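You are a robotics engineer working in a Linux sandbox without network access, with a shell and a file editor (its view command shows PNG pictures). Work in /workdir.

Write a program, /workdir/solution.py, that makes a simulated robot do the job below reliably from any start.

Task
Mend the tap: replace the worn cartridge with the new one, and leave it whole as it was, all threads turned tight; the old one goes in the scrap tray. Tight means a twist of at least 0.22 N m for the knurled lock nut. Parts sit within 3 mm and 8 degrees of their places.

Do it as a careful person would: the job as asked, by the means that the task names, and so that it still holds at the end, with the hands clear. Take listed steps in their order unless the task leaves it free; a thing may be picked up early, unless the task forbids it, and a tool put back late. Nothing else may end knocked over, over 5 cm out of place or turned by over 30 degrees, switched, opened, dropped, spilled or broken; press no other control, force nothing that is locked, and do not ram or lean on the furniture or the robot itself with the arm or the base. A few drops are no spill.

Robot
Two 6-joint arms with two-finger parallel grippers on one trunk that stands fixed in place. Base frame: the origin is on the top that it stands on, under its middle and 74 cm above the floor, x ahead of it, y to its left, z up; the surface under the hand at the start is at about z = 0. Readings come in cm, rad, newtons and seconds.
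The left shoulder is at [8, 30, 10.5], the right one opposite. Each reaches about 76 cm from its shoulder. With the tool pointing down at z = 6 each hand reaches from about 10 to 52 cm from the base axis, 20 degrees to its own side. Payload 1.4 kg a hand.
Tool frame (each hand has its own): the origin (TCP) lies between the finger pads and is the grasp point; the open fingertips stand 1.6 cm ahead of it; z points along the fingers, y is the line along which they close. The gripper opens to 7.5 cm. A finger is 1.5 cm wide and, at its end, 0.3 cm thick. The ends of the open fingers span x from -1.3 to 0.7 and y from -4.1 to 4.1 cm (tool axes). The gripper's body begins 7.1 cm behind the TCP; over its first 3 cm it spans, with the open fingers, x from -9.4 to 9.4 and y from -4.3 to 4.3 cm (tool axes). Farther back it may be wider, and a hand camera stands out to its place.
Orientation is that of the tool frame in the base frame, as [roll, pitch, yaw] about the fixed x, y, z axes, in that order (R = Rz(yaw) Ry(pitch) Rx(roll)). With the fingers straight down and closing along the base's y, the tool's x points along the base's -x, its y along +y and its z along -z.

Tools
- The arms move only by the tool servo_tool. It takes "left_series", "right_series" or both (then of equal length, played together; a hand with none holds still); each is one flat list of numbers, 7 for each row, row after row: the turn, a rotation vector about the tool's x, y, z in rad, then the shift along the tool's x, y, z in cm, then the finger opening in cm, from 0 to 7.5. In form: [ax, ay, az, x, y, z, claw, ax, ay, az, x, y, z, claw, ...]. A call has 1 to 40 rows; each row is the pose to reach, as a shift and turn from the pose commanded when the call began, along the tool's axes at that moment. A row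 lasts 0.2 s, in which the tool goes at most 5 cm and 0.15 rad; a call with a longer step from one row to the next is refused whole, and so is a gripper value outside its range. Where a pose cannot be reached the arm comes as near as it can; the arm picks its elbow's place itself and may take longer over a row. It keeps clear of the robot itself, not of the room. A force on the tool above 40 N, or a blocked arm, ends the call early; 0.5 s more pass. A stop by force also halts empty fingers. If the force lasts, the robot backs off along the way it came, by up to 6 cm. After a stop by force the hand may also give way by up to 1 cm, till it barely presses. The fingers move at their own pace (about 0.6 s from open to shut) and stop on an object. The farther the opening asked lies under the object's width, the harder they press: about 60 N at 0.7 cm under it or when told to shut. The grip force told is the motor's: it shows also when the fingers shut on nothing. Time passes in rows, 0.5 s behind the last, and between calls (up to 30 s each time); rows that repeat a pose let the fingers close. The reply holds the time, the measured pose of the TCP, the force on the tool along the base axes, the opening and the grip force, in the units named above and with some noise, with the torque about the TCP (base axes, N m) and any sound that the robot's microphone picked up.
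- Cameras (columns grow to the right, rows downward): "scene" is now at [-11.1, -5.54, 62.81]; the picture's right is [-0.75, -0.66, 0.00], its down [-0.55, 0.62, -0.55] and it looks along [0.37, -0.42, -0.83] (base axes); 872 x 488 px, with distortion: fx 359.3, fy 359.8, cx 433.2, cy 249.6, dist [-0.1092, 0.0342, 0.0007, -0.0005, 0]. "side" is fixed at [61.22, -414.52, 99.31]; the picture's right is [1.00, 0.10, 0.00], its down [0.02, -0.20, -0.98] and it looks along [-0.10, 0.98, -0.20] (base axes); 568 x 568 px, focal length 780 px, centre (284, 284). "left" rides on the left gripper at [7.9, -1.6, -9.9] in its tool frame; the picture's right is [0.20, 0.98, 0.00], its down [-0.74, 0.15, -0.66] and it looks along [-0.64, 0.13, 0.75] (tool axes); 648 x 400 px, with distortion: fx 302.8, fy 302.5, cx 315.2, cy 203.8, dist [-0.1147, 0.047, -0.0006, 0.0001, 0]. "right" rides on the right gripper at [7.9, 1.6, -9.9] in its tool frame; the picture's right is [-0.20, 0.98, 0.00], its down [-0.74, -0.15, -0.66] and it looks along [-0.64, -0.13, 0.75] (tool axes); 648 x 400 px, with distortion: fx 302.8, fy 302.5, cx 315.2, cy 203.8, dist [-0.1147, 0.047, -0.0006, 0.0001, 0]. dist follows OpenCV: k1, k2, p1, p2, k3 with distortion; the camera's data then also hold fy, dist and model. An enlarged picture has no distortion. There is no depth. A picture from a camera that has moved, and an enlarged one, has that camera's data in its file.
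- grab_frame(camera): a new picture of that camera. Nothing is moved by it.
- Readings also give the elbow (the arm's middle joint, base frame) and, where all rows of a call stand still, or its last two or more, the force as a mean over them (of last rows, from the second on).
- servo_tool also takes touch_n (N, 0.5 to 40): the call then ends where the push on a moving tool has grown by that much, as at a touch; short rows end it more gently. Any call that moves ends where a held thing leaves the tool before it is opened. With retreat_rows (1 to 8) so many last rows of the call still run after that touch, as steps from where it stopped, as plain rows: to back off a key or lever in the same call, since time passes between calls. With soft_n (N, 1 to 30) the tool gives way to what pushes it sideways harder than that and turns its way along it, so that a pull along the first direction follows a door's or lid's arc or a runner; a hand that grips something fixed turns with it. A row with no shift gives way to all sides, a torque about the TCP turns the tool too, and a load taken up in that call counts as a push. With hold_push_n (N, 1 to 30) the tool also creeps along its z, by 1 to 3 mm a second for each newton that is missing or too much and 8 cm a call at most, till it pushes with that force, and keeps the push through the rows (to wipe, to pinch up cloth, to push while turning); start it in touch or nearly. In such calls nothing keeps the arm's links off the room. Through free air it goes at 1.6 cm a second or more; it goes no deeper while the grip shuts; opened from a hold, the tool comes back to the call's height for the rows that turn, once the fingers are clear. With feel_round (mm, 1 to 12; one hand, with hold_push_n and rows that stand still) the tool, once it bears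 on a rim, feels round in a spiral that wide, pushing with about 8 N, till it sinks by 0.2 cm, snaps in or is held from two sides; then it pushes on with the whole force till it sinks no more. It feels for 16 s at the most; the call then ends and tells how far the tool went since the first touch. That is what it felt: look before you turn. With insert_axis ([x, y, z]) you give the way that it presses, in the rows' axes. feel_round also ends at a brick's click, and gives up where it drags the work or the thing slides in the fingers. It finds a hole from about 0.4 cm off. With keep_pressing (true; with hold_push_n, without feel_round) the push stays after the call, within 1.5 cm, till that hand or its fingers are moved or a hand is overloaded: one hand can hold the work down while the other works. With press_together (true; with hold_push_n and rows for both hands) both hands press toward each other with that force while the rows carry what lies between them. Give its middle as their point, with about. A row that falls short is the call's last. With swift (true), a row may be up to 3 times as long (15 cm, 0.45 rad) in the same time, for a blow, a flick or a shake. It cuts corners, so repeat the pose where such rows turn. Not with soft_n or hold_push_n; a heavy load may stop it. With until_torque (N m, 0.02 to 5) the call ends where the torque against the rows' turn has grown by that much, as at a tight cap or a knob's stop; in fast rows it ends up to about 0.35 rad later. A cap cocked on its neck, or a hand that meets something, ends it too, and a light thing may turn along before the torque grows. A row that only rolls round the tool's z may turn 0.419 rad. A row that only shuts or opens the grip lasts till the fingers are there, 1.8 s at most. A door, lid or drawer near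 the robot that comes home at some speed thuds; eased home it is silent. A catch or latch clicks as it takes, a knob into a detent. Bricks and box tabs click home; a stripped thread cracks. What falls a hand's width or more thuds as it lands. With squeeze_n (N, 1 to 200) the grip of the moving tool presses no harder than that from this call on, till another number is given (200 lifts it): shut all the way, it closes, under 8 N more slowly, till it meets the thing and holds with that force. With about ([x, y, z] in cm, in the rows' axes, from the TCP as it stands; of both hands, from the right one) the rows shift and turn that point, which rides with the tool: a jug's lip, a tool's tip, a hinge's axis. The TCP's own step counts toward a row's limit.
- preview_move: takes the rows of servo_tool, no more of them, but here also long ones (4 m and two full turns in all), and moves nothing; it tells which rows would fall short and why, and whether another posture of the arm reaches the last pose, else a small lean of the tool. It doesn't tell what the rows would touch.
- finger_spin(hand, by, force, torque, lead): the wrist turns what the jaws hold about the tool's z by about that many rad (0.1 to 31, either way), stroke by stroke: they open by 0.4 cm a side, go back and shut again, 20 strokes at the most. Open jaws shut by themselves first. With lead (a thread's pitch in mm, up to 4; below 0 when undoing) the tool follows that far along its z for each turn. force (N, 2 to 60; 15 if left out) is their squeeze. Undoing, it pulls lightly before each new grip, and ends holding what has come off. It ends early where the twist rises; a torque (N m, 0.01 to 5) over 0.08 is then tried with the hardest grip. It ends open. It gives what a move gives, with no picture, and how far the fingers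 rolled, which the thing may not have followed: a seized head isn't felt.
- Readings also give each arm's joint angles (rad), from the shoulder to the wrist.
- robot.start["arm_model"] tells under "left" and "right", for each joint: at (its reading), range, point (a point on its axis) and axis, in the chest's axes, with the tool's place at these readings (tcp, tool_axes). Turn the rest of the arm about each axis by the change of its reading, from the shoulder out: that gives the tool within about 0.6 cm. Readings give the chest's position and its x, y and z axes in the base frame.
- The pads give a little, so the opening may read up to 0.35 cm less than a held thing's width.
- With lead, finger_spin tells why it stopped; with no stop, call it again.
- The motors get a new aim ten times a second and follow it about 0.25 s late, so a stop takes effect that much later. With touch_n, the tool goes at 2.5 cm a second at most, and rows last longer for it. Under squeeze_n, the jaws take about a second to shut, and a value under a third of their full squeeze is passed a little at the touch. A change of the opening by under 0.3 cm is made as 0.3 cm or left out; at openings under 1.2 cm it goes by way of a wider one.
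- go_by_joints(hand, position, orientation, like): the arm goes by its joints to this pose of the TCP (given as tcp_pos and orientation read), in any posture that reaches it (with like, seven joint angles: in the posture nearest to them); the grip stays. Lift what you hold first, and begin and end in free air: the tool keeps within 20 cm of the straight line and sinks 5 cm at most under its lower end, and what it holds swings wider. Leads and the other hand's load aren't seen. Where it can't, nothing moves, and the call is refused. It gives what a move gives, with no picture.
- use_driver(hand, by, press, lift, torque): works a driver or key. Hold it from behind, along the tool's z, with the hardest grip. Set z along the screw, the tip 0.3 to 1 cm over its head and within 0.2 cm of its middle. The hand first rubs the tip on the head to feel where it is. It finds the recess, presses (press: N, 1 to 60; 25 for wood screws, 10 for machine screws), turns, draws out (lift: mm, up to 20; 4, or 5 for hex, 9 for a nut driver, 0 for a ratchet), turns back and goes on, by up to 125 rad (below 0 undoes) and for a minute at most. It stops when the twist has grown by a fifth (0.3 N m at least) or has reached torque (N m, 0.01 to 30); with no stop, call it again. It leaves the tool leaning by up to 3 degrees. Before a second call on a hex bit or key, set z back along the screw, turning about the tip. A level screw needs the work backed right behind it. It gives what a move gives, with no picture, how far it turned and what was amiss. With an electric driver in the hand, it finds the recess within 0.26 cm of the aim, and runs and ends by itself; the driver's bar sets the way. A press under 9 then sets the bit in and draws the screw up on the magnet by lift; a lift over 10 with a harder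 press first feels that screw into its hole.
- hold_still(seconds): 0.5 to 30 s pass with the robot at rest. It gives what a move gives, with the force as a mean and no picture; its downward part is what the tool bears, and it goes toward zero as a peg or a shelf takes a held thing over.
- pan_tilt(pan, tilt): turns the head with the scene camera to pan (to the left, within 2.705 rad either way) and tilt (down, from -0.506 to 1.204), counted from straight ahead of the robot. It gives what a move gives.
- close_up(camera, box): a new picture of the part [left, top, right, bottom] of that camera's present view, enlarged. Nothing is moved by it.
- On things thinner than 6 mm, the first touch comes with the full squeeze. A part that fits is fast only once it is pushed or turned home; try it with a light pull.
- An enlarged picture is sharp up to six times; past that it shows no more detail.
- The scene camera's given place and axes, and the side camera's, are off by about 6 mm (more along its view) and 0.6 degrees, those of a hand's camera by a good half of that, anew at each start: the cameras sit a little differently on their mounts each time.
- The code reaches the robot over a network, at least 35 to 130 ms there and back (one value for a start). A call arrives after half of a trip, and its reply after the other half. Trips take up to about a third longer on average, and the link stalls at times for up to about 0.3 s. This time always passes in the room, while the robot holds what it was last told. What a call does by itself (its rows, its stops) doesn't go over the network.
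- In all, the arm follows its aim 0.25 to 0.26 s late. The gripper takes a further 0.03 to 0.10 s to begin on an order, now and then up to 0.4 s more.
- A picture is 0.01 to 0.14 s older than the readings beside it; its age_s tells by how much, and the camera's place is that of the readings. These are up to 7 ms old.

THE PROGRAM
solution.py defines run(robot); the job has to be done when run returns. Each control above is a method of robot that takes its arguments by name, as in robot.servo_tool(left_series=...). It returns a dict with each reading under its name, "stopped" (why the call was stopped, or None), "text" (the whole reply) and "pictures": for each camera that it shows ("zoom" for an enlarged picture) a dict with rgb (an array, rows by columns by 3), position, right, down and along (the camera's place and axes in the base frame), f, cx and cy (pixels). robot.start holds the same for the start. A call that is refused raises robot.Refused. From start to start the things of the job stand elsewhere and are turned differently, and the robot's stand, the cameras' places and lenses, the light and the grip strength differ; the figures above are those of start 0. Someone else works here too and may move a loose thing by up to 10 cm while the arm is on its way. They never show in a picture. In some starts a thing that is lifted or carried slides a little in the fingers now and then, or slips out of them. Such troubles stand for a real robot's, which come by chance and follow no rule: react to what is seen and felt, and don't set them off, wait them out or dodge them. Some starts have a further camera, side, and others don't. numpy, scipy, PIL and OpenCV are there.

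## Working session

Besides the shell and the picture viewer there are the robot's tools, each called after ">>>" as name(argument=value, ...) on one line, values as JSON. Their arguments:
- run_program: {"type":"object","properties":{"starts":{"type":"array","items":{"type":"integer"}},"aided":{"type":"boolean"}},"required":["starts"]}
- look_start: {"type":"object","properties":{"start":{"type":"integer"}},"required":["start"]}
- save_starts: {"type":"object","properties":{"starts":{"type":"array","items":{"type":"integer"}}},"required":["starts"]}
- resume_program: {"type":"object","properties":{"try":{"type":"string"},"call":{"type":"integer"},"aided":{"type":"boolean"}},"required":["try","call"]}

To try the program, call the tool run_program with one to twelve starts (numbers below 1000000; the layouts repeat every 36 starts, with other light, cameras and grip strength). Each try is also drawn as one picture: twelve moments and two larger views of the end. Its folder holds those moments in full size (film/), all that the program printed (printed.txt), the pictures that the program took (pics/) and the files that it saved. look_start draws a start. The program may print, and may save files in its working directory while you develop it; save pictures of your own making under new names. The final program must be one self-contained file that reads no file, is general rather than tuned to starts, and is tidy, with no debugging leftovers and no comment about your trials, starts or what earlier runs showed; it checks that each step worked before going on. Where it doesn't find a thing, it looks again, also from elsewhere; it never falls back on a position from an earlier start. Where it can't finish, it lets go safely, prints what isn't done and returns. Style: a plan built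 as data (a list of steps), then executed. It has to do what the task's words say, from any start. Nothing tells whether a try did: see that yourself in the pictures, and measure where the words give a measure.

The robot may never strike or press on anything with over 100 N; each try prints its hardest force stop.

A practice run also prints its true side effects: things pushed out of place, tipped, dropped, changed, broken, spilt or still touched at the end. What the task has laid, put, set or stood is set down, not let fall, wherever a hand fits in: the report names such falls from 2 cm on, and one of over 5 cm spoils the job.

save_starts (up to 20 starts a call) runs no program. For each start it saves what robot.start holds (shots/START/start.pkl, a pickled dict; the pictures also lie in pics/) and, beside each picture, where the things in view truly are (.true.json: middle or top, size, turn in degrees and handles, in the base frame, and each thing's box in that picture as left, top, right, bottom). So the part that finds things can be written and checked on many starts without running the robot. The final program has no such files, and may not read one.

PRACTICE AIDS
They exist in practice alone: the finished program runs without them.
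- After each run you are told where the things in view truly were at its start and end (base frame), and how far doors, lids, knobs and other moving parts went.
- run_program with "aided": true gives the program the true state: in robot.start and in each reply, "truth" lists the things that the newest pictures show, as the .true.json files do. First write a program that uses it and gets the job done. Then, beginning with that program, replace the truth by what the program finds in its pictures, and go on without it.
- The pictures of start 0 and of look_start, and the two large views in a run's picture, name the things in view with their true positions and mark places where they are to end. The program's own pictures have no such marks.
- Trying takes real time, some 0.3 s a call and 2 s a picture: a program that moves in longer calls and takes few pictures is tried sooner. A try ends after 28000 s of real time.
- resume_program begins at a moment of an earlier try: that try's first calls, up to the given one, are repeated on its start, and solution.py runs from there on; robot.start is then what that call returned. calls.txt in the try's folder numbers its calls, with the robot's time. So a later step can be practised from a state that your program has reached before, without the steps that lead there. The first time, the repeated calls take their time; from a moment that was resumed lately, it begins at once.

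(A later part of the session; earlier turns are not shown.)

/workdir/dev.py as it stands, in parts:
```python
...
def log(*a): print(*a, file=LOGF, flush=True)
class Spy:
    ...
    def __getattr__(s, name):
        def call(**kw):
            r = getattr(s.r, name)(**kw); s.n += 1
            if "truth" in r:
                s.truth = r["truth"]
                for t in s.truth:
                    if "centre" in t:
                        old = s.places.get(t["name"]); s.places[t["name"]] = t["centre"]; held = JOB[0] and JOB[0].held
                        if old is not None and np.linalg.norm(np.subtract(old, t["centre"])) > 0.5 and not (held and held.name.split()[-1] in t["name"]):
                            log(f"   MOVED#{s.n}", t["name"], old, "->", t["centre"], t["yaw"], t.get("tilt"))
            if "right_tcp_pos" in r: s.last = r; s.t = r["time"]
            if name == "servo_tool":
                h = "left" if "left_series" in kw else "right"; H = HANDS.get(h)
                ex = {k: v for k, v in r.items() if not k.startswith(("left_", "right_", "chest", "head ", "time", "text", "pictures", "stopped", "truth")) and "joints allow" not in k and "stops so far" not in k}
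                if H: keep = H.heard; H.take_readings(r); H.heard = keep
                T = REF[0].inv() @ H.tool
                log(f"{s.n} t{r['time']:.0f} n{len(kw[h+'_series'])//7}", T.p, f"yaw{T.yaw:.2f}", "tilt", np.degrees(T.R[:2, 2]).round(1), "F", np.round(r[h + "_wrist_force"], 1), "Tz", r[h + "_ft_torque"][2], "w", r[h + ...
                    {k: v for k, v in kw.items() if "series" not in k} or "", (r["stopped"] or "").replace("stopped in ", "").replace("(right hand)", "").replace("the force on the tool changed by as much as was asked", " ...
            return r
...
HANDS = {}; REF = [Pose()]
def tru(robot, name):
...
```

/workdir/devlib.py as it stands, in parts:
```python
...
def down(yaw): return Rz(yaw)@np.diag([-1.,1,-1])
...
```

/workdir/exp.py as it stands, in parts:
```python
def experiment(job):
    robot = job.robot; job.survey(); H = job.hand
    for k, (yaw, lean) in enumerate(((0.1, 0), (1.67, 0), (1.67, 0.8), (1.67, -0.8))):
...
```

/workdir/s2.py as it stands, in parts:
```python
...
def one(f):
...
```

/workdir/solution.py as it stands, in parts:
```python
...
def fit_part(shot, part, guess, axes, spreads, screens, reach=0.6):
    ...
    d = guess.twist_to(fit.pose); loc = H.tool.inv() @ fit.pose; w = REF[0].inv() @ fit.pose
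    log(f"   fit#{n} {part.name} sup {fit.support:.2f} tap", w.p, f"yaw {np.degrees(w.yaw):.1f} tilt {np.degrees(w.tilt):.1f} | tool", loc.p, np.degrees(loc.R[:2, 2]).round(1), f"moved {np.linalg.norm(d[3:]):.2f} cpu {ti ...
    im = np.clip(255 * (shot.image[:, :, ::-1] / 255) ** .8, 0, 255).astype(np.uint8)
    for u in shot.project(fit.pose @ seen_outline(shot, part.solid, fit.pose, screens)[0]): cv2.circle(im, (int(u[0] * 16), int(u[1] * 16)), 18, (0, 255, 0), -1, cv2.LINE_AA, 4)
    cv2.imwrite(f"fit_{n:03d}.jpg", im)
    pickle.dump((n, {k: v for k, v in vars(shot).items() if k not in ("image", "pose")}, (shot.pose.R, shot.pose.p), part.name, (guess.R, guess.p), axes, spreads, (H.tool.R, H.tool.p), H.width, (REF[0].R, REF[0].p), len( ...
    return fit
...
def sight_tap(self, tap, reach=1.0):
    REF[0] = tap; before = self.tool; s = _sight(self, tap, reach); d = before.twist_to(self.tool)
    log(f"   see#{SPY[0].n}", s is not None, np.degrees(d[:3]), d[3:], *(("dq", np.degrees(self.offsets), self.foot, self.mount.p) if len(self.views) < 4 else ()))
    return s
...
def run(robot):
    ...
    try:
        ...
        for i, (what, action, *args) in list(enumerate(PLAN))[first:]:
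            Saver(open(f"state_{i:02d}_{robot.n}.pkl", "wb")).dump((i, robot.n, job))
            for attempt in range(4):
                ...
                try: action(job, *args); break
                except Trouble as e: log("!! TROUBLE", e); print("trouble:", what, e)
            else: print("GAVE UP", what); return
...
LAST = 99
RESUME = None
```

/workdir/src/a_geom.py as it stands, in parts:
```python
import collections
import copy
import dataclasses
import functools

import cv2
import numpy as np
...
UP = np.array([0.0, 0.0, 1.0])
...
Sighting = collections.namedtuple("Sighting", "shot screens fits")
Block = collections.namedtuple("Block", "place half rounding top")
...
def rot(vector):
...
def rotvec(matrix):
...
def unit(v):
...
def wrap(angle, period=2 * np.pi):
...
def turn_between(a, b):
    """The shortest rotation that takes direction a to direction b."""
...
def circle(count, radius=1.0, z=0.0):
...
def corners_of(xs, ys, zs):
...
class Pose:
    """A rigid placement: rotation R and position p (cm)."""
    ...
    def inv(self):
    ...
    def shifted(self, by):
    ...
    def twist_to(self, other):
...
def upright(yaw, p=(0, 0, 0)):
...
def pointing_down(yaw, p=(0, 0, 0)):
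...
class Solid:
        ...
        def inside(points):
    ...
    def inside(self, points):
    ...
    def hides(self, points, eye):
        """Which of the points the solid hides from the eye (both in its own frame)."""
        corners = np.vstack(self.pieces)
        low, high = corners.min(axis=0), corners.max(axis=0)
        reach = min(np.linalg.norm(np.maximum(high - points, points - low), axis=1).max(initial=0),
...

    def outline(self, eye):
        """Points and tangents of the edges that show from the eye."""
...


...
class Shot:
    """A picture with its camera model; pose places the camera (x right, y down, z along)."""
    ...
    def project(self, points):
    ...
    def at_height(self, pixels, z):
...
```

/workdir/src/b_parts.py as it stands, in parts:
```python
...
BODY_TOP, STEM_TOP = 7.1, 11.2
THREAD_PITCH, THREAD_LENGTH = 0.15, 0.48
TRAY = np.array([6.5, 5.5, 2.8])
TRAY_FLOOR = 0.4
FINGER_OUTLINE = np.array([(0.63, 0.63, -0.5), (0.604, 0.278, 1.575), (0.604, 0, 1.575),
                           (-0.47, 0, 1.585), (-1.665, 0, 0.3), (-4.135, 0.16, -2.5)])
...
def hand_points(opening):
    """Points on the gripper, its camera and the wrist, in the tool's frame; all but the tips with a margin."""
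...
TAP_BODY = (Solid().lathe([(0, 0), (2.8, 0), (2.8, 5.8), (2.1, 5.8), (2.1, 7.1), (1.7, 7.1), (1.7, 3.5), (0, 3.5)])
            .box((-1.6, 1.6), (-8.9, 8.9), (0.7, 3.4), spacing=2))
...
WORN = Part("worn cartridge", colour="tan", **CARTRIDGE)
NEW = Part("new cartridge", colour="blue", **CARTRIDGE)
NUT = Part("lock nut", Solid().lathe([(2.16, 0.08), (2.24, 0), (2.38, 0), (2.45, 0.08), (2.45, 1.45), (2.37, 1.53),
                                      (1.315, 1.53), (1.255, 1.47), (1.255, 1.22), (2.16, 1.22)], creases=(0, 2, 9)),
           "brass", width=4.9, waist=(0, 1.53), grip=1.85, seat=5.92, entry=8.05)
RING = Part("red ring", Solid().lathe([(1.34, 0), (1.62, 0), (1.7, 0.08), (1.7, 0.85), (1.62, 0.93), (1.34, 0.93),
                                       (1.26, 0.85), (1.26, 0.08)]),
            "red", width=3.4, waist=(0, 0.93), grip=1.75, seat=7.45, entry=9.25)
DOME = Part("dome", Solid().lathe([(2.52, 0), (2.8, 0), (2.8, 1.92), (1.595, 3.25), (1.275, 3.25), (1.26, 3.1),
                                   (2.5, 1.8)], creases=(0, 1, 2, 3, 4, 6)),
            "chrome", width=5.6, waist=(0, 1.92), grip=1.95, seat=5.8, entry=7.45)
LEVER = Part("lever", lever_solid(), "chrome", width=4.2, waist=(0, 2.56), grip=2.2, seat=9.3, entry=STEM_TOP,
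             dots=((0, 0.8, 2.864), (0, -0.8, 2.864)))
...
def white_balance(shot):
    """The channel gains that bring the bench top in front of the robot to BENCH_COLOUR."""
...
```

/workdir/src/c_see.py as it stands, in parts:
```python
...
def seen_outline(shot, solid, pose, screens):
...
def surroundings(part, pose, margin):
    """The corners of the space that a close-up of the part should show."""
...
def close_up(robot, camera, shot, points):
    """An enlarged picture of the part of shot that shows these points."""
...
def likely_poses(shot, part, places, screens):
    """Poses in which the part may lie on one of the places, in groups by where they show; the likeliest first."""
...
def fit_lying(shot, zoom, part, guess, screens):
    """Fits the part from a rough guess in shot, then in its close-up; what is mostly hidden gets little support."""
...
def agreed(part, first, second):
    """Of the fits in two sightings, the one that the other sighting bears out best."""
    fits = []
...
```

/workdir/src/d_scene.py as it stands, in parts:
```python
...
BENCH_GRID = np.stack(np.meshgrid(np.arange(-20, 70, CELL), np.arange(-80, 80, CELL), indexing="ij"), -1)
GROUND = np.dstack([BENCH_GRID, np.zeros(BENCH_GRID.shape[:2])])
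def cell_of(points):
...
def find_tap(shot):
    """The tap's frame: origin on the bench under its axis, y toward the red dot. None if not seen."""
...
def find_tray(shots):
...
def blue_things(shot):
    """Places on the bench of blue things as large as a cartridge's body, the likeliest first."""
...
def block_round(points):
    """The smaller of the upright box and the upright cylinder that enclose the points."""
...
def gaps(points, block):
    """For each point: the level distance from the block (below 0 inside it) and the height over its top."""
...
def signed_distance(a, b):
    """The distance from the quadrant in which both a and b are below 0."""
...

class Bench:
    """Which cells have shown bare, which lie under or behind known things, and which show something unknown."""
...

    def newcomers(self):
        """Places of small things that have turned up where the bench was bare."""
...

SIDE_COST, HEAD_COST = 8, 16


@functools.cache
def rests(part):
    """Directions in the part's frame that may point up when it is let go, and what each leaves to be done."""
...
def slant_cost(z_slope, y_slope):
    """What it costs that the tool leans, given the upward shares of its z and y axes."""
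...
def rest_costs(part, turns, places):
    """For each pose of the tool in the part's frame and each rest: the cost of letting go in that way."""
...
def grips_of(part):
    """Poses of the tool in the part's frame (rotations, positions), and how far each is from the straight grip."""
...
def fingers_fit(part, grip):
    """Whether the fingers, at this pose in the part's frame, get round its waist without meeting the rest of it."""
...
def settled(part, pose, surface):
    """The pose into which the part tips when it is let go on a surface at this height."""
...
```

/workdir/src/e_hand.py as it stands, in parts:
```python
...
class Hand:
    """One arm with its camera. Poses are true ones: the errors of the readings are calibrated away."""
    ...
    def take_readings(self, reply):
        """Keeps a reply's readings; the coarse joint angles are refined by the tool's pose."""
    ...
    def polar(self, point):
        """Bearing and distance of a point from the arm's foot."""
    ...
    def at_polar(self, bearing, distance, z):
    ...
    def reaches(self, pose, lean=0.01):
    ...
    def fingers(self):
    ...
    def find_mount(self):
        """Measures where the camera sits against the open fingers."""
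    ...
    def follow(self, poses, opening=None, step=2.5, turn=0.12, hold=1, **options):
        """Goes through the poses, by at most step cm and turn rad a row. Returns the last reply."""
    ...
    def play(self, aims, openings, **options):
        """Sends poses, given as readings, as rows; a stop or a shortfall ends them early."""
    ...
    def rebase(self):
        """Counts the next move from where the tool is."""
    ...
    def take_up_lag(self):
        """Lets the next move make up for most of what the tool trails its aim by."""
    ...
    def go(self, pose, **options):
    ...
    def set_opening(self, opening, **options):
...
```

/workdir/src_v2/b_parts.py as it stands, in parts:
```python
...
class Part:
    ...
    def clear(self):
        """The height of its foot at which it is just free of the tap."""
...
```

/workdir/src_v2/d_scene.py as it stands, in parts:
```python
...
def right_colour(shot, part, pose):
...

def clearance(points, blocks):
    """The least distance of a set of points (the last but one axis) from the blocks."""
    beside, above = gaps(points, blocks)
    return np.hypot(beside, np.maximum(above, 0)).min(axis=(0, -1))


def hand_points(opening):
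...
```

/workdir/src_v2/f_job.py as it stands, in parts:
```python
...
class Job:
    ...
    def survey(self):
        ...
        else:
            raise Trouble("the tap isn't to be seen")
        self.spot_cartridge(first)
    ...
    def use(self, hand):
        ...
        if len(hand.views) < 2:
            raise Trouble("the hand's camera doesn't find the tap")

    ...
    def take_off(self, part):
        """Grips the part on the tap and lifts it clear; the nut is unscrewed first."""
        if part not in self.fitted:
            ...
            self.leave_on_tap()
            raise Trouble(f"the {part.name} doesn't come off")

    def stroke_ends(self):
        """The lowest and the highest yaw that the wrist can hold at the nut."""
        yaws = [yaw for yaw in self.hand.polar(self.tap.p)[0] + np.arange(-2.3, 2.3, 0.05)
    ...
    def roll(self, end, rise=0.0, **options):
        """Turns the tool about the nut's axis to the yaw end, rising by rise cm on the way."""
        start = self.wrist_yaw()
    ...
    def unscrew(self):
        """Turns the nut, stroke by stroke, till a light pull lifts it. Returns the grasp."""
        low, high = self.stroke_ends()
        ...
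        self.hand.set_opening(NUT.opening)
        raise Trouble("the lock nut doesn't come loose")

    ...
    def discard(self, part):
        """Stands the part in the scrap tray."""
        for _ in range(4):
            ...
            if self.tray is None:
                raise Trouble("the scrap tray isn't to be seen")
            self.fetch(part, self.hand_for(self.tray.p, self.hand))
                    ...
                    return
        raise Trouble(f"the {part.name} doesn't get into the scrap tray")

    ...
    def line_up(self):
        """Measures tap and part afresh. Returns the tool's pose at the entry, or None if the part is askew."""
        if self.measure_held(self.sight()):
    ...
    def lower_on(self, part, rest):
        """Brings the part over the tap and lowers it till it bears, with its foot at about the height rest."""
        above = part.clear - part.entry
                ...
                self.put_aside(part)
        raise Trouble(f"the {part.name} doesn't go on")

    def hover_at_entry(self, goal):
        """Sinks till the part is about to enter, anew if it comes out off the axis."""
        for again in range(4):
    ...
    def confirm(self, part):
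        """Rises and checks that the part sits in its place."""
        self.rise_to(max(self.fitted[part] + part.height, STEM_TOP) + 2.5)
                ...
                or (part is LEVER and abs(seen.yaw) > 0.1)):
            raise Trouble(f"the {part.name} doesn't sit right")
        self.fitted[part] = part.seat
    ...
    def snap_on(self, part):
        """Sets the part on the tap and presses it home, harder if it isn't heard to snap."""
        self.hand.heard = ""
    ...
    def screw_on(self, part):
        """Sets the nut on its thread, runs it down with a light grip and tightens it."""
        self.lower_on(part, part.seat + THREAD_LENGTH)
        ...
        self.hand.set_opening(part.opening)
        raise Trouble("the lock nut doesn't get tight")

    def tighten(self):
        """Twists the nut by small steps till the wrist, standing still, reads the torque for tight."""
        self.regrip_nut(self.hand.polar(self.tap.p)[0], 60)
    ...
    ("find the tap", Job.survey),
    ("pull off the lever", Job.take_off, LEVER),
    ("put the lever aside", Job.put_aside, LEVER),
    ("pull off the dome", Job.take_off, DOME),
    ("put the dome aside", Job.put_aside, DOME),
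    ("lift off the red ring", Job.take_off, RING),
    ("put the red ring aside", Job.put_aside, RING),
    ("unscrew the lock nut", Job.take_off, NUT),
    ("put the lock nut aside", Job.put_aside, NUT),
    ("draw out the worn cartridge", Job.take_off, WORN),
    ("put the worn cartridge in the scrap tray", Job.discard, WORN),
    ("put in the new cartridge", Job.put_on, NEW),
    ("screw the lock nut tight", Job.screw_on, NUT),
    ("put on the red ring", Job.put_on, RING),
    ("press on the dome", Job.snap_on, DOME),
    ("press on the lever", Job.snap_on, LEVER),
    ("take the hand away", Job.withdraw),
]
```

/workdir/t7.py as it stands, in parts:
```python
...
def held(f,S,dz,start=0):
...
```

```bash
cd /workdir; mv src/f_job.py src_v2/f_job_last.py
python3 - <<'E'
import re
p='src/a_geom.py'; s=open(p).read()
s=s.replace('''import collections
import copy
''','''"""Mends the tap: takes it apart, swaps the cartridge and puts it together again.

Lengths are in cm. The scene camera finds the tap; each hand is calibrated on the tap's board and then
measures the parts by fitting their outlines to its own pictures. PLAN, at the end, lists the steps.
"""
import collections
import contextlib
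import copy
''').replace('''import functools
''','''import functools
import itertools
''')
a=s.index('        corners = np.vstack(self.pieces)\n'); b=s.index('    def outline')
s=s[:a]+'''        corners, ways = np.vstack(self.pieces), unit(eye - points) + 1e-12
        crossings = np.array([corners.min(axis=0) - points, corners.max(axis=0) - points]) / ways
        enter = np.maximum(crossings.min(axis=0).max(axis=1), 0.08)
        leave = np.minimum(crossings.max(axis=0).min(axis=1), np.linalg.norm(eye - points, axis=1))
        steps = enter[:, None] + np.arange(0, (leave - enter).max(initial=0), 0.12)
        within = steps < leave[:, None]
        within[within] = self.inside((points[:, None] + steps[..., None] * ways[:, None])[within])
        return within.any(axis=1)

'''+s[b:]
open(p,'w').write(s)

p='src/b_parts.py'; s=open(p).read()
s=s.replace('''TRAY = np.array([6.5, 5.5, 2.8])
TRAY_FLOOR = 0.4
''','''TAP_BLOCKS = [(0, (4.5, 10), 0, 0.8), (0, (1.2, 12.3), 0, 0.5), (0, (1.7, 9), 0, 3.56), (-3.2, (3.2, 1.05), 0, 4.2),
              (0, (0, 0), 2.8, 5.8), (0, (0, 0), 2.1, BODY_TOP)]
TRAY = np.array([6.5, 5.5, 2.8])
TRAY_FLOOR = 0.4
''')
open(p,'w').write(s)

p='src/d_scene.py'; s=open(p).read()
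s=s.replace('''class Bench:''','''def clearance(points, blocks):
    """The least gap between the blocks and each set of points."""
    return functools.reduce(np.minimum, (signed_distance(*gaps(points, block)).min(axis=-1) for block in blocks))


class Bench:''')
s=s.replace('''    def newcomers(self):''','''    def clearance(self, points):
        """The least gap between each set of points and what is unknown, which is taken to be low at its edge."""
        return (self.room()[cell_of(points)] + np.maximum(points[..., 2] - 6, 0) / 1.7).min(axis=-1)

    def newcomers(self):''')
s=s.replace('''SIDE_COST, HEAD_COST = 8, 16
''','''SIDE_COST, HEAD_COST = 8, 16
LEANS = (-0.9, 0.68)        # how far the tool can lean about its y, just over the bench
''')
open(p,'w').write(s)
E
cat > src/f_work.py <<'E'


# ---------------------------------------------------------------- what is known of the workplace

REACH = 46
LOOKOUT_HEIGHT = 16.2
STANDING = [0.02, 0.02, 0.3, 2, 2, 1]
LYING = [0.15, 0.15, 0.2, 1, 1, 1]
IN_FINGERS = [0.015, 0.1, 0.3, 0.5, 0.05, 0.5]
ON_TAP = [0.06, 0.06, 0.2, 0.2, 0.15, 0.4]


class Trouble(Exception):
    """A step didn't work; it may be tried again."""


class Workplace:
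    """Where everything is, and the choices that follow from that. Each part is fitted, loose, lost or held."""

    def __init__(self, robot):
        self.robot = robot
        self.hands = [Hand(robot, side) for side in ("left", "right")]
        self.hand = self.fitter = self.tap = self.tray = None
        self.fitted = {part: part.seat for part in (WORN, NUT, RING, DOME, LEVER)}      # heights on the tap
        self.loose = {}                                                                 # poses
        self.lost = {}                                                                  # last known places
        self.held = self.in_hand = None
        self.bench = Bench()
        self.failed_grasps = []

    # The parts' whereabouts

    def on_axis(self, height):
        return self.tap.shifted(height * UP)

    def held_pose(self):
        return self.hand.tool @ self.in_hand

    def placed(self, but=None):
        poses = {part: self.on_axis(height) for part, height in self.fitted.items()} | self.loose
        return {part: pose for part, pose in poses.items() if part is not but}

    def forget(self, part):
        for record in (self.fitted, self.loose, self.lost):
            record.pop(part, None)
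        if self.held is part:
            self.held = None

    def hold(self, part):
        self.in_hand = self.hand.tool.inv() @ self.placed()[part]
        self.forget(part)
        self.held = part

    def lay(self, part, pose):
        if part is RING and pose.tilt > np.pi / 2:
            pose = pose @ Pose(rot((np.pi, 0, 0)), part.height * UP)
        self.forget(part)
        self.loose[part] = upright(pose.yaw, pose.p) if pose.tilt < 0.12 else pose

    def lose(self, part):
        pose = self.held_pose() if self.held is part else self.placed()[part]
        self.forget(part)
        self.lost[part] = pose @ part.middle * [1, 1, 0]

    def stands_free(self, part, taker):
        """Whether the part stands upright on the bench, apart from other things and within the taker's reach."""
        pose = self.loose.get(part)
        return (pose is not None and pose.tilt < 0.01 and taker.polar(pose.p)[1] < REACH
                and clearance(pose @ part.corners, self.blocks(but=part)) > 0.6)

    def in_tray(self, part):
        middle = part in self.loose and self.tray and self.tray.inv() @ self.loose[part] @ part.middle
        return isinstance(middle, np.ndarray) and np.all(np.abs(middle) < TRAY + [-1.5, -1.5, 2])

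    # What is in the way

    def blocks(self, but=None):
        """The known things on the bench, as upright blocks."""
        blocks = [Block(self.tap @ Pose(p=(x, 0, 0)), *shape) for x, *shape in TAP_BLOCKS]
        if self.tray:
            a, b, top = TRAY - [0.25, 0.25, 0]
            blocks.append(Block(self.tray, (a, b), 0, TRAY_FLOOR))
            blocks += [Block(self.tray @ Pose(p=(x, y, 0)), (a - abs(x), b - abs(y)), 0.3, top)
                       for x, y in ((a, 0), (-a, 0), (0, b), (0, -b))]
        return blocks + [block_round(pose @ piece) for part, pose in self.placed(but).items() for piece in part.solid.pieces]

    def robot_blocks(self):
        """The head's pole, the arms' feet and the idle hand."""
        posts = [(0, 0)] + [hand.chain.points[0, :2] for hand in self.hands]
        return ([Block(upright(0, (*post, 0)), (2, 2), 3.5, 40) for post in posts]
                + [Block(upright(hand.tool.yaw, hand.tool.p), (9, 4), 2, 40) for hand in self.hands if hand is not self.hand])

    def screens(self, part):
        """The placed solids that may hide the part from the hand's camera, the fingers first."""
        return [self.hand.fingers(), (self.tap, TAP_BODY)] + [(pose, other.solid) for other, pose in self.placed(part).items()]

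    def note(self, shot, own=None):
        """Enters a picture in the bench's map; own is the hand whose camera took it, if any."""
        pieces = [piece for hand in self.hands if hand is not own for piece in hand.pieces()]
        carried = ([own.fingers()] if own else []) + ([(self.held_pose(), self.held.solid)] if self.held else [])
        pieces += [place @ piece for place, solid in carried for piece in solid.pieces]
        self.bench.note(shot, self.blocks(), pieces, 30 if own else np.inf)

    # Choosing hands and views

    def hand_for(self, point, preferred):
        """The preferred hand if it reaches the point, else the nearer one."""
        return preferred if preferred.polar(point)[1] < REACH else min(self.hands, key=lambda hand: hand.polar(point)[1])

    def view_yaw(self):
        """The tool's yaw at which its camera sees the tap's board broadside."""
        bearing = self.hand.polar(self.tap.p)[0]
        return bearing + 0.9 * wrap(self.tap.yaw - bearing, np.pi)

    def lookouts(self, place):
        """Poses of the tool from which its camera sees the place, from different sides."""
        hand = self.hand
        for yaw in hand.polar(place)[0] + np.array([0.6, -0.6, 0, 1.3, -1.3]):
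            for back in (3, 0, 6, -3, 9, 13, 17):
                view = pointing_down(yaw, place * [1, 1, 0] + rot(yaw * UP) @ (-back, 0, LOOKOUT_HEIGHT))
                points = view @ hand_points(7.5)
                if (14 < hand.polar(view.p)[1] < 33 and clearance(points, self.robot_blocks()) > 0
                        and self.bench.clearance(points) > 0 and hand.reaches(view, lean=0.2)):
                    yield view
                    break

    def places_near(self, around, reach):
        """Points near a place on which a part may have come to rest: on the bench, and up the things on it."""
        ground = GROUND[::5, ::5][(np.linalg.norm(BENCH_GRID - around[:2], axis=-1) < reach)[::5, ::5]]
        ground = ground[self.bench.room()[cell_of(ground)] > -4]
        tops = np.max([block.top * (gaps(ground, block)[0] < 2) for block in self.blocks()], axis=0)
        return np.array([point + z * UP for point, top in zip(ground, tops) for z in np.arange(0, top + 0.1, 1.8)]).reshape(-1, 3)

    # Choosing grips

    @staticmethod
    def grasp_at(part, pose, yaw):
        return pointing_down(yaw, pose.p + part.grip * UP)

    def tool_for(self, pose, yaw):
        """The tool's pose that puts the held part at pose; of its like turns, the one nearest to yaw."""
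        spare = wrap(yaw - (pose @ self.in_hand.inv()).yaw)
        spare = 0.0 if self.held is LEVER else spare - wrap(spare, np.pi) if self.held.keyed else spare
        return pose @ upright(spare) @ self.in_hand.inv()

    def held_straight(self):
        """Whether the held part sits in the fingers so that it can be fitted."""
        part, (x, _, z) = self.held, self.in_hand.p
        turn = wrap(self.tool_for(self.tap, self.view_yaw()).yaw - self.view_yaw())
        return (-self.in_hand.R[2, 2] > np.cos(0.13) and abs(x) < 0.65 and -0.4 < z - part.grip < 0.8
                and not (part is LEVER and abs(turn) > 0.8))

    def best_grasp(self, part):
        """The tool's pose for the loose part: clear of other things, and such that the part can be stood up and fitted."""
        hand, pose = self.hand, self.loose[part]
        turns, places, costs = grips_of(part)
        tools, spots = pose.R @ turns, pose @ places
        yaws = np.arctan2(-tools[:, 0, 1], tools[:, 1, 1])
        swivels = np.abs(wrap(yaws - hand.polar(pose.p)[0]))
        costs = (costs + slant_cost(tools[:, 2, 2], tools[:, 2, 1]) + 0.15 * swivels + 99 * (swivels > 2)
                 + 0.3 * np.abs(wrap(yaws - hand.tool.yaw)))
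        if pose.tilt < 0.5:
            turn = wrap(self.tap.yaw + yaws - pose.yaw - self.view_yaw(), np.pi if part.keyed else 2 * np.pi)
            costs += np.abs(turn) * {LEVER: 3, NEW: 1.5, DOME: 1.5, RING: 0.5}.get(part, 0)
        for failed in self.failed_grasps:
            costs += 4 * ((np.linalg.norm(spots - failed.p, axis=1) < 1.5) & (np.sum(tools * failed.R, axis=(1, 2)) > 2.85))

        near = np.argsort(costs)[:4000]
        own = hand_points(part.opening)
        points = np.vstack([own, own - 3 * UP]) @ tools[near].transpose(0, 2, 1) + spots[near, None]
        floor = min((pose @ part.corners)[:, 2].min(), 0.3)
        gap = clearance(points, self.blocks(but=part) + self.robot_blocks())
        costs = (costs[near] + 25 * np.maximum(floor + 0.1 - points[..., 2].min(axis=1), 0)
                 + 25 * np.maximum(0.1 - gap, 0) + 2 * np.maximum(1.2 - gap, 0) + np.clip(1 - self.bench.clearance(points), 0, 4))
        for i in near[np.argsort(costs)[:np.sum(costs < 50)]]:
            grip = Pose(turns[i], places[i])
            if hand.reaches(pose @ grip, lean=0.06) and fingers_fit(part, grip):
                return pose @ grip
        raise Trouble(f"the fingers can't get at the {part.name}")

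    # Choosing where to let go

    def letting_go(self):
        """The tool's pose for laying the held part on the origin, then the poses for taking it up from there."""
        part, grip = self.held, self.in_hand.inv()
        ups, costs = rests(part)
        best = rest_costs(part, grip.R[None], grip.p[None]).argmin()
        pose = Pose(turn_between(ups[best], UP))
        pose = upright(-(pose @ grip).yaw) @ pose
        pose = pose.shifted(-np.r_[(pose @ part.pinch)[:2], (pose @ part.corners)[:, 2].min()])
        if costs[best] >= SIDE_COST:
            return [pose @ grip] + [pointing_down(0, pose @ part.pinch) @ Pose(rot((0, lean, 0))) @ Pose(p=-UP) for lean in LEANS]
        return [pose @ grip] + [self.grasp_at(part, pose, pose.yaw + self.view_yaw() - self.tap.yaw)] * (part is LEVER)

    def room_at(self, spots):
        """For each spot (an upright pose), the least gap that is left round the held part and the hand."""
        tools = self.letting_go()
        turns, places = np.array([spot.R.T for spot in spots]), np.array([spot.p for spot in spots])[:, None]
        part = tools[0] @ self.in_hand @ self.held.filling[:40]
        part = np.vstack([part, tools[0] @ self.in_hand @ self.held.corners]) @ turns + places
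        hand = np.vstack([tool @ hand_points(self.held.opening) for tool in tools]) @ turns + places
        blocks = [block for block in self.blocks() if block.top > places[0, 0, 2] + 0.3]
        return np.min([clearance(part, blocks) - 0.5, self.bench.clearance(part) - 0.3,
                       clearance(hand, blocks + self.robot_blocks()), self.bench.clearance(hand) + 0.5], axis=0)

    def best_spot(self, ground, costs):
        """Of the points of ground, with their costs, the roomiest and handiest for the held part; as an upright pose."""
        hand, tools = self.hand, self.letting_go()
        bearings, distances = np.reshape([hand.polar(point) for point in ground], (-1, 2)).T
        costs = costs + 1.5 * np.maximum(distances - 33, 0)
        near, swivels = np.argsort(costs)[:300], np.arange(-1.8, 1.81, 0.3)
        spots = [upright(bearings[i] + swivel, ground[i]) for i in near for swivel in swivels]
        if spots:
            room = self.room_at(spots)
            costs = (costs[near, None] + 2 * np.abs(swivels)).ravel() + 5 * np.maximum(3.5 - room, 0)
            for i in np.argsort(costs):
                if room[i] > 0.9 and all(hand.reaches(spots[i] @ tool, lean=0.05) for tool in tools):
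                    return spots[i]
        raise Trouble(f"there is no room for the {self.held.name}")

    def spot_aside(self, taker):
        """A spot on the bench near the tap, within the taker's reach; if need be, room is left for handing over."""
        ground = GROUND[::3, ::3].reshape(-1, 3)
        ground = ground[(self.bench.room()[cell_of(ground)] > 2.5) & (clearance(ground[:, None], self.blocks()) > 2.5)]
        distances = {hand: np.array([hand.polar(point)[1] for point in ground]) for hand in self.hands}
        costs = np.linalg.norm(ground - self.tap.p, axis=1) + 1.5 * np.maximum(distances[taker] - 36, 0)
        if not self.held.keyed and any(pose and taker.polar(pose.p)[1] > REACH - 1 for pose in (self.tray, self.loose.get(NEW))):
            costs += 3 * np.clip(REACH + 2 - np.max(list(distances.values()), axis=0), 0, 8)
        if (self.letting_go()[0] @ self.in_hand).tilt > 0.5:
            taker = self.hand
        fine = np.all([(distances[hand] > 17) & (distances[hand] < REACH - 3) for hand in (self.hand, taker)], axis=0)
        return self.best_spot(ground[fine], costs[fine])

    def spot_in_tray(self):
        offsets = corners_of((-2, -1, 0, 1, 2), (-1, 0, 1), [TRAY_FLOOR])
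        return self.best_spot(self.tray @ offsets, 2 * np.linalg.norm(offsets, axis=1))
E
cat > src/g_handle.py <<'E'


# ---------------------------------------------------------------- moving, looking and handling

SQUEEZE = 45
CARRY_HEIGHT = 8.6
APPROACH = 3.5


class Handling(Workplace):
    """Getting about the bench, finding parts, and picking them up and laying them down."""

    scene_gain = None

    # Moving

    def use(self, hand):
        """Makes this the working hand; the first time, it is calibrated on the tap."""
        if self.hand not in (None, hand):
            self.withdraw()
        self.hand = hand
        bearing, distance = hand.polar(self.tap.p)
        middle = hand.at_polar(bearing, min(distance, 29), 16.5)
        for turn, beyond in ((0, 4.5), (0.6, 2), (-0.6, 0), (0, -2.5), (0.3, 4.5), (-0.3, 2)):
            if len(hand.views) >= 3:
                return
            yaw = self.view_yaw() + turn
            self.travel(pointing_down(yaw, middle + rot(yaw * UP) @ (beyond, 0, 0)), margin=1.2, opening=7.5)
            if hand.mount_seen or hand.find_mount():
                hand.sight_tap(self.tap, 1.5 if hand.views else 4.5)
        if len(hand.views) < 2:
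            raise Trouble("the hand's camera doesn't find the tap")

    def travel(self, goal, margin=0.9, opening=None):
        """Goes to goal in an arc that keeps near the arm's foot, above everything on the way."""
        hand, start, ends = self.hand, self.hand.tool, []
        for pose in (start, goal):
            bearing, distance = hand.polar(pose.p)
            ends.append(np.r_[bearing, distance, wrap(pose.yaw - bearing), rotvec(pointing_down(pose.yaw).R.T @ pose.R)])
        way = np.linalg.norm(goal.p[:2] - start.p[:2]) + 9 * np.linalg.norm((ends[1] - ends[0])[2:])
        points, blocks, path, heights = hand_points(max(hand.width, opening or 0)), self.blocks(), [], []
        if self.held:
            points = np.vstack([points, self.in_hand @ self.held.corners, self.in_hand @ self.held.filling])
        for bearing, distance, swivel, *lean in np.linspace(*ends, int(way / 1.2) + 2):
            distance = min(distance, max(27, *(end[1] - 30 * abs(bearing - end[0]) for end in ends)))
            path.append(pointing_down(bearing + swivel, hand.at_polar(bearing, distance, 0)) @ Pose(rot(lean)))
            beside, above = np.hstack([gaps(path[-1] @ points, block) for block in blocks])
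            floor = CARRY_HEIGHT - (path[-1] @ points)[:, 2].min() if way > 3 else min(start.p[2], goal.p[2])
            heights.append(max(floor, margin - above[beside < 1.6].min(initial=99)))
        heights = maximum_filter1d(np.maximum(heights, np.linspace(start.p[2], goal.p[2], len(path))), 3)
        heights = np.minimum(np.maximum.accumulate(heights), np.maximum.accumulate(heights[::-1])[::-1])
        poses = [pose.shifted(z * UP) for pose, z in zip(path, heights)] + [goal]
        if self.check(hand.follow(poses, opening, turn=0.14)):
            raise Trouble("the hand met something on its way")

    def move(self, goal, **options):
        """A straight move. Returns whether a touch or a torque ended it early."""
        return self.check(self.hand.go(goal, **options))

    def check(self, reply):
        part = self.held
        if part and not self.grips(part):
            self.lose(part)
            self.hand.set_opening(min(self.hand.width + 0.6, 7.5))
            raise Trouble(f"the {part.name} slipped out of the fingers")
        return bool(reply["stopped"])

    def sink(self, goal, heights, touch=11, way=UP):
        """Lowers the tool by stages to these heights over goal. Returns whether it met nothing.

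        The joints' friction sets the tool off to one side as it sinks; each stage steers against that."""
        for height in heights:
            self.hand.take_up_lag()
            if self.move(goal.shifted(height * way), step=0.4, touch_n=touch, hold=0):
                return False
        return True

    def rise_to(self, height):
        tool = self.hand.tool
        self.move(tool.shifted(max(height - tool.p[2], 0) * UP), step=0.8)

    def withdraw(self):
        """Takes the hand out to its own side."""
        bearing = 0.7 if self.hand.side == "left" else -0.7
        self.travel(pointing_down(bearing, self.hand.at_polar(bearing, 23, 16.5)), opening=None if self.held else 7.5)

    # Looking

    def scene(self):
        picture = self.robot.grab_frame(camera="scene")["pictures"]["scene"]
        if self.scene_gain is None:
            self.scene_gain = white_balance(Shot(picture))
        return Shot(picture, self.scene_gain)

    def scene_views(self):
        """Pictures of the scene camera, with the head turned this way and that and the arm elsewhere."""
        for again in (False, True):
            if again and self.hand:
                self.withdraw()
            for pan in (0.0, -0.6, 0.6):
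                self.robot.pan_tilt(pan=pan, tilt=1.05)
                yield self.scene()

    def look(self):
        shot = self.hand.look()
        if shot.pose.p[2] > 14:
            self.note(shot, self.hand)
        return shot

    def sight(self):
        shot = self.hand.sight_tap(self.tap) or self.hand.sight_tap(self.tap, 3)
        if shot is None:
            raise Trouble("the hand's camera has lost the tap")
        return shot

    def over_tap(self, opening):
        self.use(self.fitter)
        top = max([STEM_TOP] + [height + part.height for part, height in self.fitted.items()])
        self.travel(pointing_down(self.view_yaw(), self.tap.p + (top + 2.5) * UP), opening=opening)
        return self.sight()

    def close_fit(self, shot, part, guesses, axes, spreads, reach=0.7):
        """Fits the part in a close-up, from one guess after another till one of them is borne out."""
        zoom = self.hand.zoom(shot, np.vstack([surroundings(part, guess, reach) for guess in guesses]))
        fits = []
        for guess in guesses:
            fits.append(fit_part(zoom, part, guess, axes, spreads, self.screens(part), reach))
            if fits[-1].support > 0.7:
                break
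        return max(fits, key=lambda fit: fit.support)

    def measure_held(self, shot=None):
        """Measures how the held part sits between the fingers. Returns whether it could be made out."""
        shot, part, tool = shot or self.look(), self.held, self.hand.tool
        axis, across = unit(self.in_hand.R[:, 2] * [1, 0, 1]), np.array([0.0, 1.0, 0.0])
        turn, pinch = turn_between(self.in_hand.R[:, 2], axis) @ self.in_hand.R, self.in_hand @ part.pinch * [1, 0, 1]
        axes = tool.R @ np.column_stack([np.cross(across, axis), across, axis])
        for pitches, enough in (((0, 0.15, -0.15, 0.35, -0.35), 0.5), (np.arange(-1.5, 1.6, 0.25), 0.42)):
            guesses = [tool @ Pose(rot(pitch * across) @ turn, pinch) @ Pose(p=-part.pinch) for pitch in sorted(pitches, key=abs)]
            fit = self.close_fit(shot, part, guesses, axes, IN_FINGERS)
            if fit.support > enough:
                self.in_hand = tool.inv() @ fit.pose
                return True
        return False

    def on_tap(self, part):
        """Looks whether the part sits square on the tap. If so, notes its height and returns its pose against its seat."""
        self.forget(part)
        self.fitted[part] = part.seat
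        guesses = [self.on_axis(height) for height in np.arange(part.seat, part.entry + 0.5, 0.9)]
        fit = self.close_fit(self.over_tap(7.5), part, guesses, self.tap.R, ON_TAP)
        seen = self.on_axis(part.seat).inv() @ fit.pose
        if fit.support < 0.55 or seen.tilt > 0.15 or np.linalg.norm(seen.p[:2]) > 0.5 or (part is LEVER and abs(seen.yaw) > 0.4):
            return self.lose(part)
        self.fitted[part] = max(fit.pose.p[2], part.seat)
        return seen

    def refit(self, part, enough=0.62, reaches=(0.7, 2.0)):
        """Measures the loose part from where the hand is. Returns whether it is there; if not, it counts as lost."""
        shot, known = self.look(), self.loose[part]
        for reach in reaches:
            fit = self.close_fit(shot, part, [known], np.eye(3), LYING if known.tilt > 0.01 else STANDING, reach)
            if fit.support > enough and right_colour(shot, part, fit.pose, self.screens(part)):
                self.lay(part, fit.pose)
                return True
        self.lose(part)
        return False

    # Searching

    def sightings(self, part, view, around, reach):
        """Goes to view and returns what looks like the part within reach of a place, the likeliest first."""
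        self.travel(view, opening=7.5)
        shot, screens, found = self.look(), self.screens(part), []
        for group in likely_poses(shot, part, self.places_near(around, reach), screens):
            zoom = self.hand.zoom(shot, np.vstack([surroundings(part, pose, 0.7) for pose in group]))
            fits = sorted((fit_lying(shot, zoom, part, pose, screens) for pose in group), key=lambda fit: -fit.support)
            if fits[0].support > 0.42:
                found.append(Sighting(zoom, screens, fits[:4]))
            if fits[0].support > 0.72:
                break
        return sorted(found, key=lambda sighting: -sighting.fits[0].support)

    def bear_out(self, part, sighting):
        """Looks from other sides at what was sighted. Returns whether it is the part, which then counts as found."""
        place = sighting.fits[0].pose @ part.middle
        others = (view for view in self.lookouts(place)
                  if np.linalg.norm((view @ self.hand.mount).p - sighting.shot.pose.p) > 7)
        for view in itertools.islice(others, 2):
            for second in self.sightings(part, view, place, 3.5)[:1]:
                fit, sighting = agreed(part, sighting, second), second
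                if fit.support > 0.55:
                    self.lay(part, fit.pose)
                    return True
        return False

    def places_to_search(self, part):
        """Where the part was last, where the scene camera shows something new, then farther and farther round."""
        around = self.lost[part]
        yield from [around]
        self.withdraw()
        shot = self.scene()
        self.note(shot)
        places = (blue_things(shot) if part is NEW else []) + self.bench.newcomers()
        yield from sorted(places, key=lambda place: np.linalg.norm(place - around))[:5]
        places = around + np.vstack([circle(5, 12), circle(10, 25)])
        yield from places[self.bench.room()[cell_of(places)] > -3]

    def search(self, part):
        """Finds the part if it is lost."""
        if part not in self.lost or (np.linalg.norm(self.lost[part] - self.tap.p) < 5 and self.on_tap(part)):
            return
        for place in self.places_to_search(part):
            self.use(self.hand_for(place, self.hand))
            for view in itertools.islice(self.lookouts(place), 2):
                if any(self.bear_out(part, sighting) for sighting in self.sightings(part, view, place, 14)[:2]):
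                    return
        raise Trouble(f"the {part.name} isn't to be found")

    # Picking up and laying down

    def grips(self, part):
        return -0.55 < self.hand.width - part.width < 0.3

    def shut_on(self, part, squeeze=SQUEEZE):
        """Shuts the fingers. Returns whether they have the part; if not, they open again."""
        self.hand.set_opening(0.0, squeeze_n=squeeze)
        if self.grips(part):
            return True
        self.hand.set_opening(part.opening)
        return False

    def hover(self, part, grasp):
        """The tool's pose back from a grasp and above the loose part."""
        back = grasp @ Pose(p=-APPROACH * UP)
        return back.shifted(max((self.loose[part] @ part.corners)[:, 2].max() + 2.8 - back.p[2], 7.5 - back.p[2], 1) * UP)

    def back_off(self, part):
        hover = self.hover(part, self.hand.tool)
        self.check(self.hand.follow([self.hand.tool @ Pose(p=-APPROACH * UP), hover], step=0.8))

    def pick_up(self, part, preferred):
        """Takes the loose part, unless it turns out to be lost."""
        self.use(self.hand_for(self.loose[part].p, preferred))
        grasp = self.best_grasp(part)
        for _ in range(3):
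            self.travel(self.hover(part, grasp), opening=part.opening)
            if not self.refit(part):
                return
            grasp = self.best_grasp(part)
            if np.linalg.norm(self.hand.tool.twist_to(self.hover(part, grasp)) * [4, 4, 4, 1, 1, 0]) < 1.6:
                break
        else:
            self.travel(self.hover(part, grasp))
        if self.close_in(part, grasp):
            self.hold(part)
            self.rise_to(self.hand.tool.p[2] + 1.5)
            self.measure_held()
            self.failed_grasps.clear()

    def close_in(self, part, grasp):
        """Brings the fingers round the loose part and shuts them. Returns whether that worked; if not, backs off."""
        hover, way, pinch = self.hover(part, grasp), -grasp.R[:, 2], self.loose[part] @ part.pinch
        self.move(hover, hold=0)
        if self.sink(grasp, [APPROACH], way=way) and self.sink(grasp, [1.0], way=way) and self.refit(part, 0.5, [0.7]):
            grasp = grasp.shifted(self.loose[part] @ part.pinch - pinch)
            self.sink(grasp, (0.45, 0.05), touch=8, way=way)
            if (self.hand.tool.p - grasp.p) @ way < 0.4 and self.shut_on(part):
                return True
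        self.failed_grasps.append(grasp)
        self.hand.follow([self.hand.tool @ Pose(p=-2 * UP), hover], step=0.8)
        return False

    def carry_over(self, spot):
        """Carries the held part over the spot and looks. Returns the picture."""
        self.travel((spot @ self.letting_go()[0]).shifted(CARRY_HEIGHT * UP))
        shot = self.look()
        self.measure_held(shot)
        return shot

    def lay_down(self, spot):
        """Lowers the held part onto the spot till it bears, lets go, backs off and looks at it."""
        part, goal = self.held, spot @ self.letting_go()[0]
        if self.move(goal.shifted(1.7 * UP), step=0.5, touch_n=11, hold=0):
            self.rise_to(goal.p[2] + CARRY_HEIGHT)
            raise Trouble(f"something is in the way of the {part.name}")
        for _ in range(4):
            before = self.hand.tool.p[2]
            self.move(goal.shifted(-1.2 * UP), step=0.15, touch_n=6, hold=0)
            if self.hand.tool.p[2] > before - 0.2:
                break
        pose = self.held_pose()
        self.lay(part, settled(part, pose, (pose @ part.corners)[:, 2].min()))
        self.hand.set_opening(part.opening)
        self.back_off(part)
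        self.refit(part)

    def set_aside(self, taker):
        """Lays the held part on a free spot of the bench, as near to upright as the grip allows."""
        self.note(self.scene())
        for _ in range(4):
            spot = self.spot_aside(taker)
            self.carry_over(spot)
            if self.room_at([spot])[0] > 0.3:
                return self.lay_down(spot)
        raise Trouble(f"no spot for the {self.held.name} stays free")
E
cat > src/h_job.py <<'E'


# ---------------------------------------------------------------- the repair

TIGHT = 0.6                 # N m as read; the wrist's own friction makes up about 0.15 of it


class Repair(Handling):
    """The steps of the job."""

    def survey(self):
        """Finds the tap, the tray and the new cartridge, calibrates the nearer hand and maps the bench."""
        for first in self.scene_views():
            self.tap = find_tap(first)
            if self.tap:
                break
        else:
            raise Trouble("the tap isn't to be seen")
        self.lost[NEW] = self.tap.p
        self.take_stock([first])
        self.fitter = min(self.hands, key=lambda hand: hand.polar(self.tap.p)[1])
        self.use(self.fitter)
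        self.take_stock([first, self.scene()])

    def take_stock(self, shots):
        """Looks for tray and cartridge in the scene camera's pictures, the last of which is its present view."""
        self.tray, shot = find_tray(shots), shots[-1]
        for place in blue_things(shot)[:4]:
            if NEW in self.lost:
                zoom = close_up(self.robot, "scene", shot, surroundings(NEW, upright(0, place), 3))
                fit = fit_part(zoom, NEW, upright(0, place), np.eye(3), STANDING, [], reach=1.6)
                if fit.support > 0.45 and right_colour(zoom, NEW, fit.pose, []):
                    self.lay(NEW, upright(fit.pose.yaw, zoom.at_height(zoom.project(fit.pose.p), 0)[0]))
        self.note(shot)

    # Getting parts from wherever they are

    def take(self, part, hand=None):
        """Gets the part into the fingers, those of this hand if it can be."""
        for _ in range(5):
            self.search(part)
            if part in self.fitted:
                self.take_off(part)
            elif part in self.loose:
                self.pick_up(part, hand or self.hand)
            if self.held is part:
                return
        raise Trouble(f"the {part.name} can't be picked up")

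    def put_aside(self, part, taker=None):
        """Stands the part on a free spot within the taker's reach; one that lies is turned up in stages."""
        taker = taker or self.fitter
        for _ in range(8):
            self.search(part)
            if self.stands_free(part, taker):
                return
            self.take(part)
            self.set_aside(taker)
        raise Trouble(f"the {part.name} doesn't stand up")

    def fetch(self, part, hand):
        """Gets the part into this hand, held straight."""
        for _ in range(4):
            self.take(part, hand)
            if self.hand is hand and self.held_straight():
                return
            self.put_aside(part, hand)
        raise Trouble(f"the {part.name} doesn't sit straight in the fingers")

    def discard(self, part):
        """Stands the part in the scrap tray."""
        for _ in range(4):
            self.tray = self.tray or next(filter(None, (find_tray([shot]) for shot in self.scene_views())), None)
            if self.tray is None:
                raise Trouble("the scrap tray isn't to be seen")
            try:
                self.fetch(part, self.hand_for(self.tray.p, self.hand))
            except Trouble:
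                if self.in_tray(part):
                    return
                raise
            spot, aim = self.spot_in_tray(), self.tray
            self.tray = find_tray([self.carry_over(spot)])
            if self.tray and np.linalg.norm(self.tray.p - aim.p) < 1.8:
                self.lay_down(spot.shifted(self.tray.p - aim.p))
                self.search(part)
                if self.in_tray(part):
                    return
        raise Trouble(f"the {part.name} doesn't get into the scrap tray")

    # Taking parts off the tap

    def take_off(self, part):
        """Grips the part on the tap and lifts it clear; the nut is unscrewed first."""
        self.over_tap(part.opening)
        grasp = self.grasp_at(part, self.on_axis(self.fitted[part]), self.view_yaw())
        if not (self.sink(grasp, (self.hand.tool.p[2] - grasp.p[2] - 1, 1.0, 0.4, 0.0)) and (part is NUT or self.shut_on(part))):
            self.rise_to(STEM_TOP + 2.5)
            return self.lose(part)
        if part is NUT:
            grasp = self.unscrew()
        lift = part.clear + 1.0 - self.fitted[part]
        self.hold(part)
        if self.move(grasp.shifted(0.9 * UP), step=0.15, hold=0) or self.move(grasp.shifted(lift * UP), step=0.5, touch_n=20):
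            self.leave_on_tap()
            raise Trouble(f"the {part.name} doesn't come off")

    def stroke_ends(self):
        """The lowest and the highest yaw that the wrist can hold at the nut."""
        yaws = [yaw for yaw in self.hand.polar(self.tap.p)[0] + np.arange(-2.3, 2.3, 0.05)
                if self.hand.reaches(self.grasp_at(NUT, self.on_axis(NUT.seat), yaw))]
        return min(yaws) + 0.1, max(yaws) - 0.1

    def wrist_yaw(self):
        bearing = self.hand.polar(self.tap.p)[0]
        return bearing + wrap(self.hand.tool.yaw - bearing)

    def roll(self, end, rise=0.0, **options):
        """Turns the tool about the nut's axis to the yaw end, rising by rise cm on the way."""
        start = self.wrist_yaw()
        poses = [self.grasp_at(NUT, self.on_axis(self.fitted[NUT] + rise * t), start + t * (end - start))
                 for t in np.linspace(0, 1, int(abs(end - start) / 0.25) + 2)]
        return self.check(self.hand.follow(poses, **{"turn": 0.14, "hold": 0, **options}))
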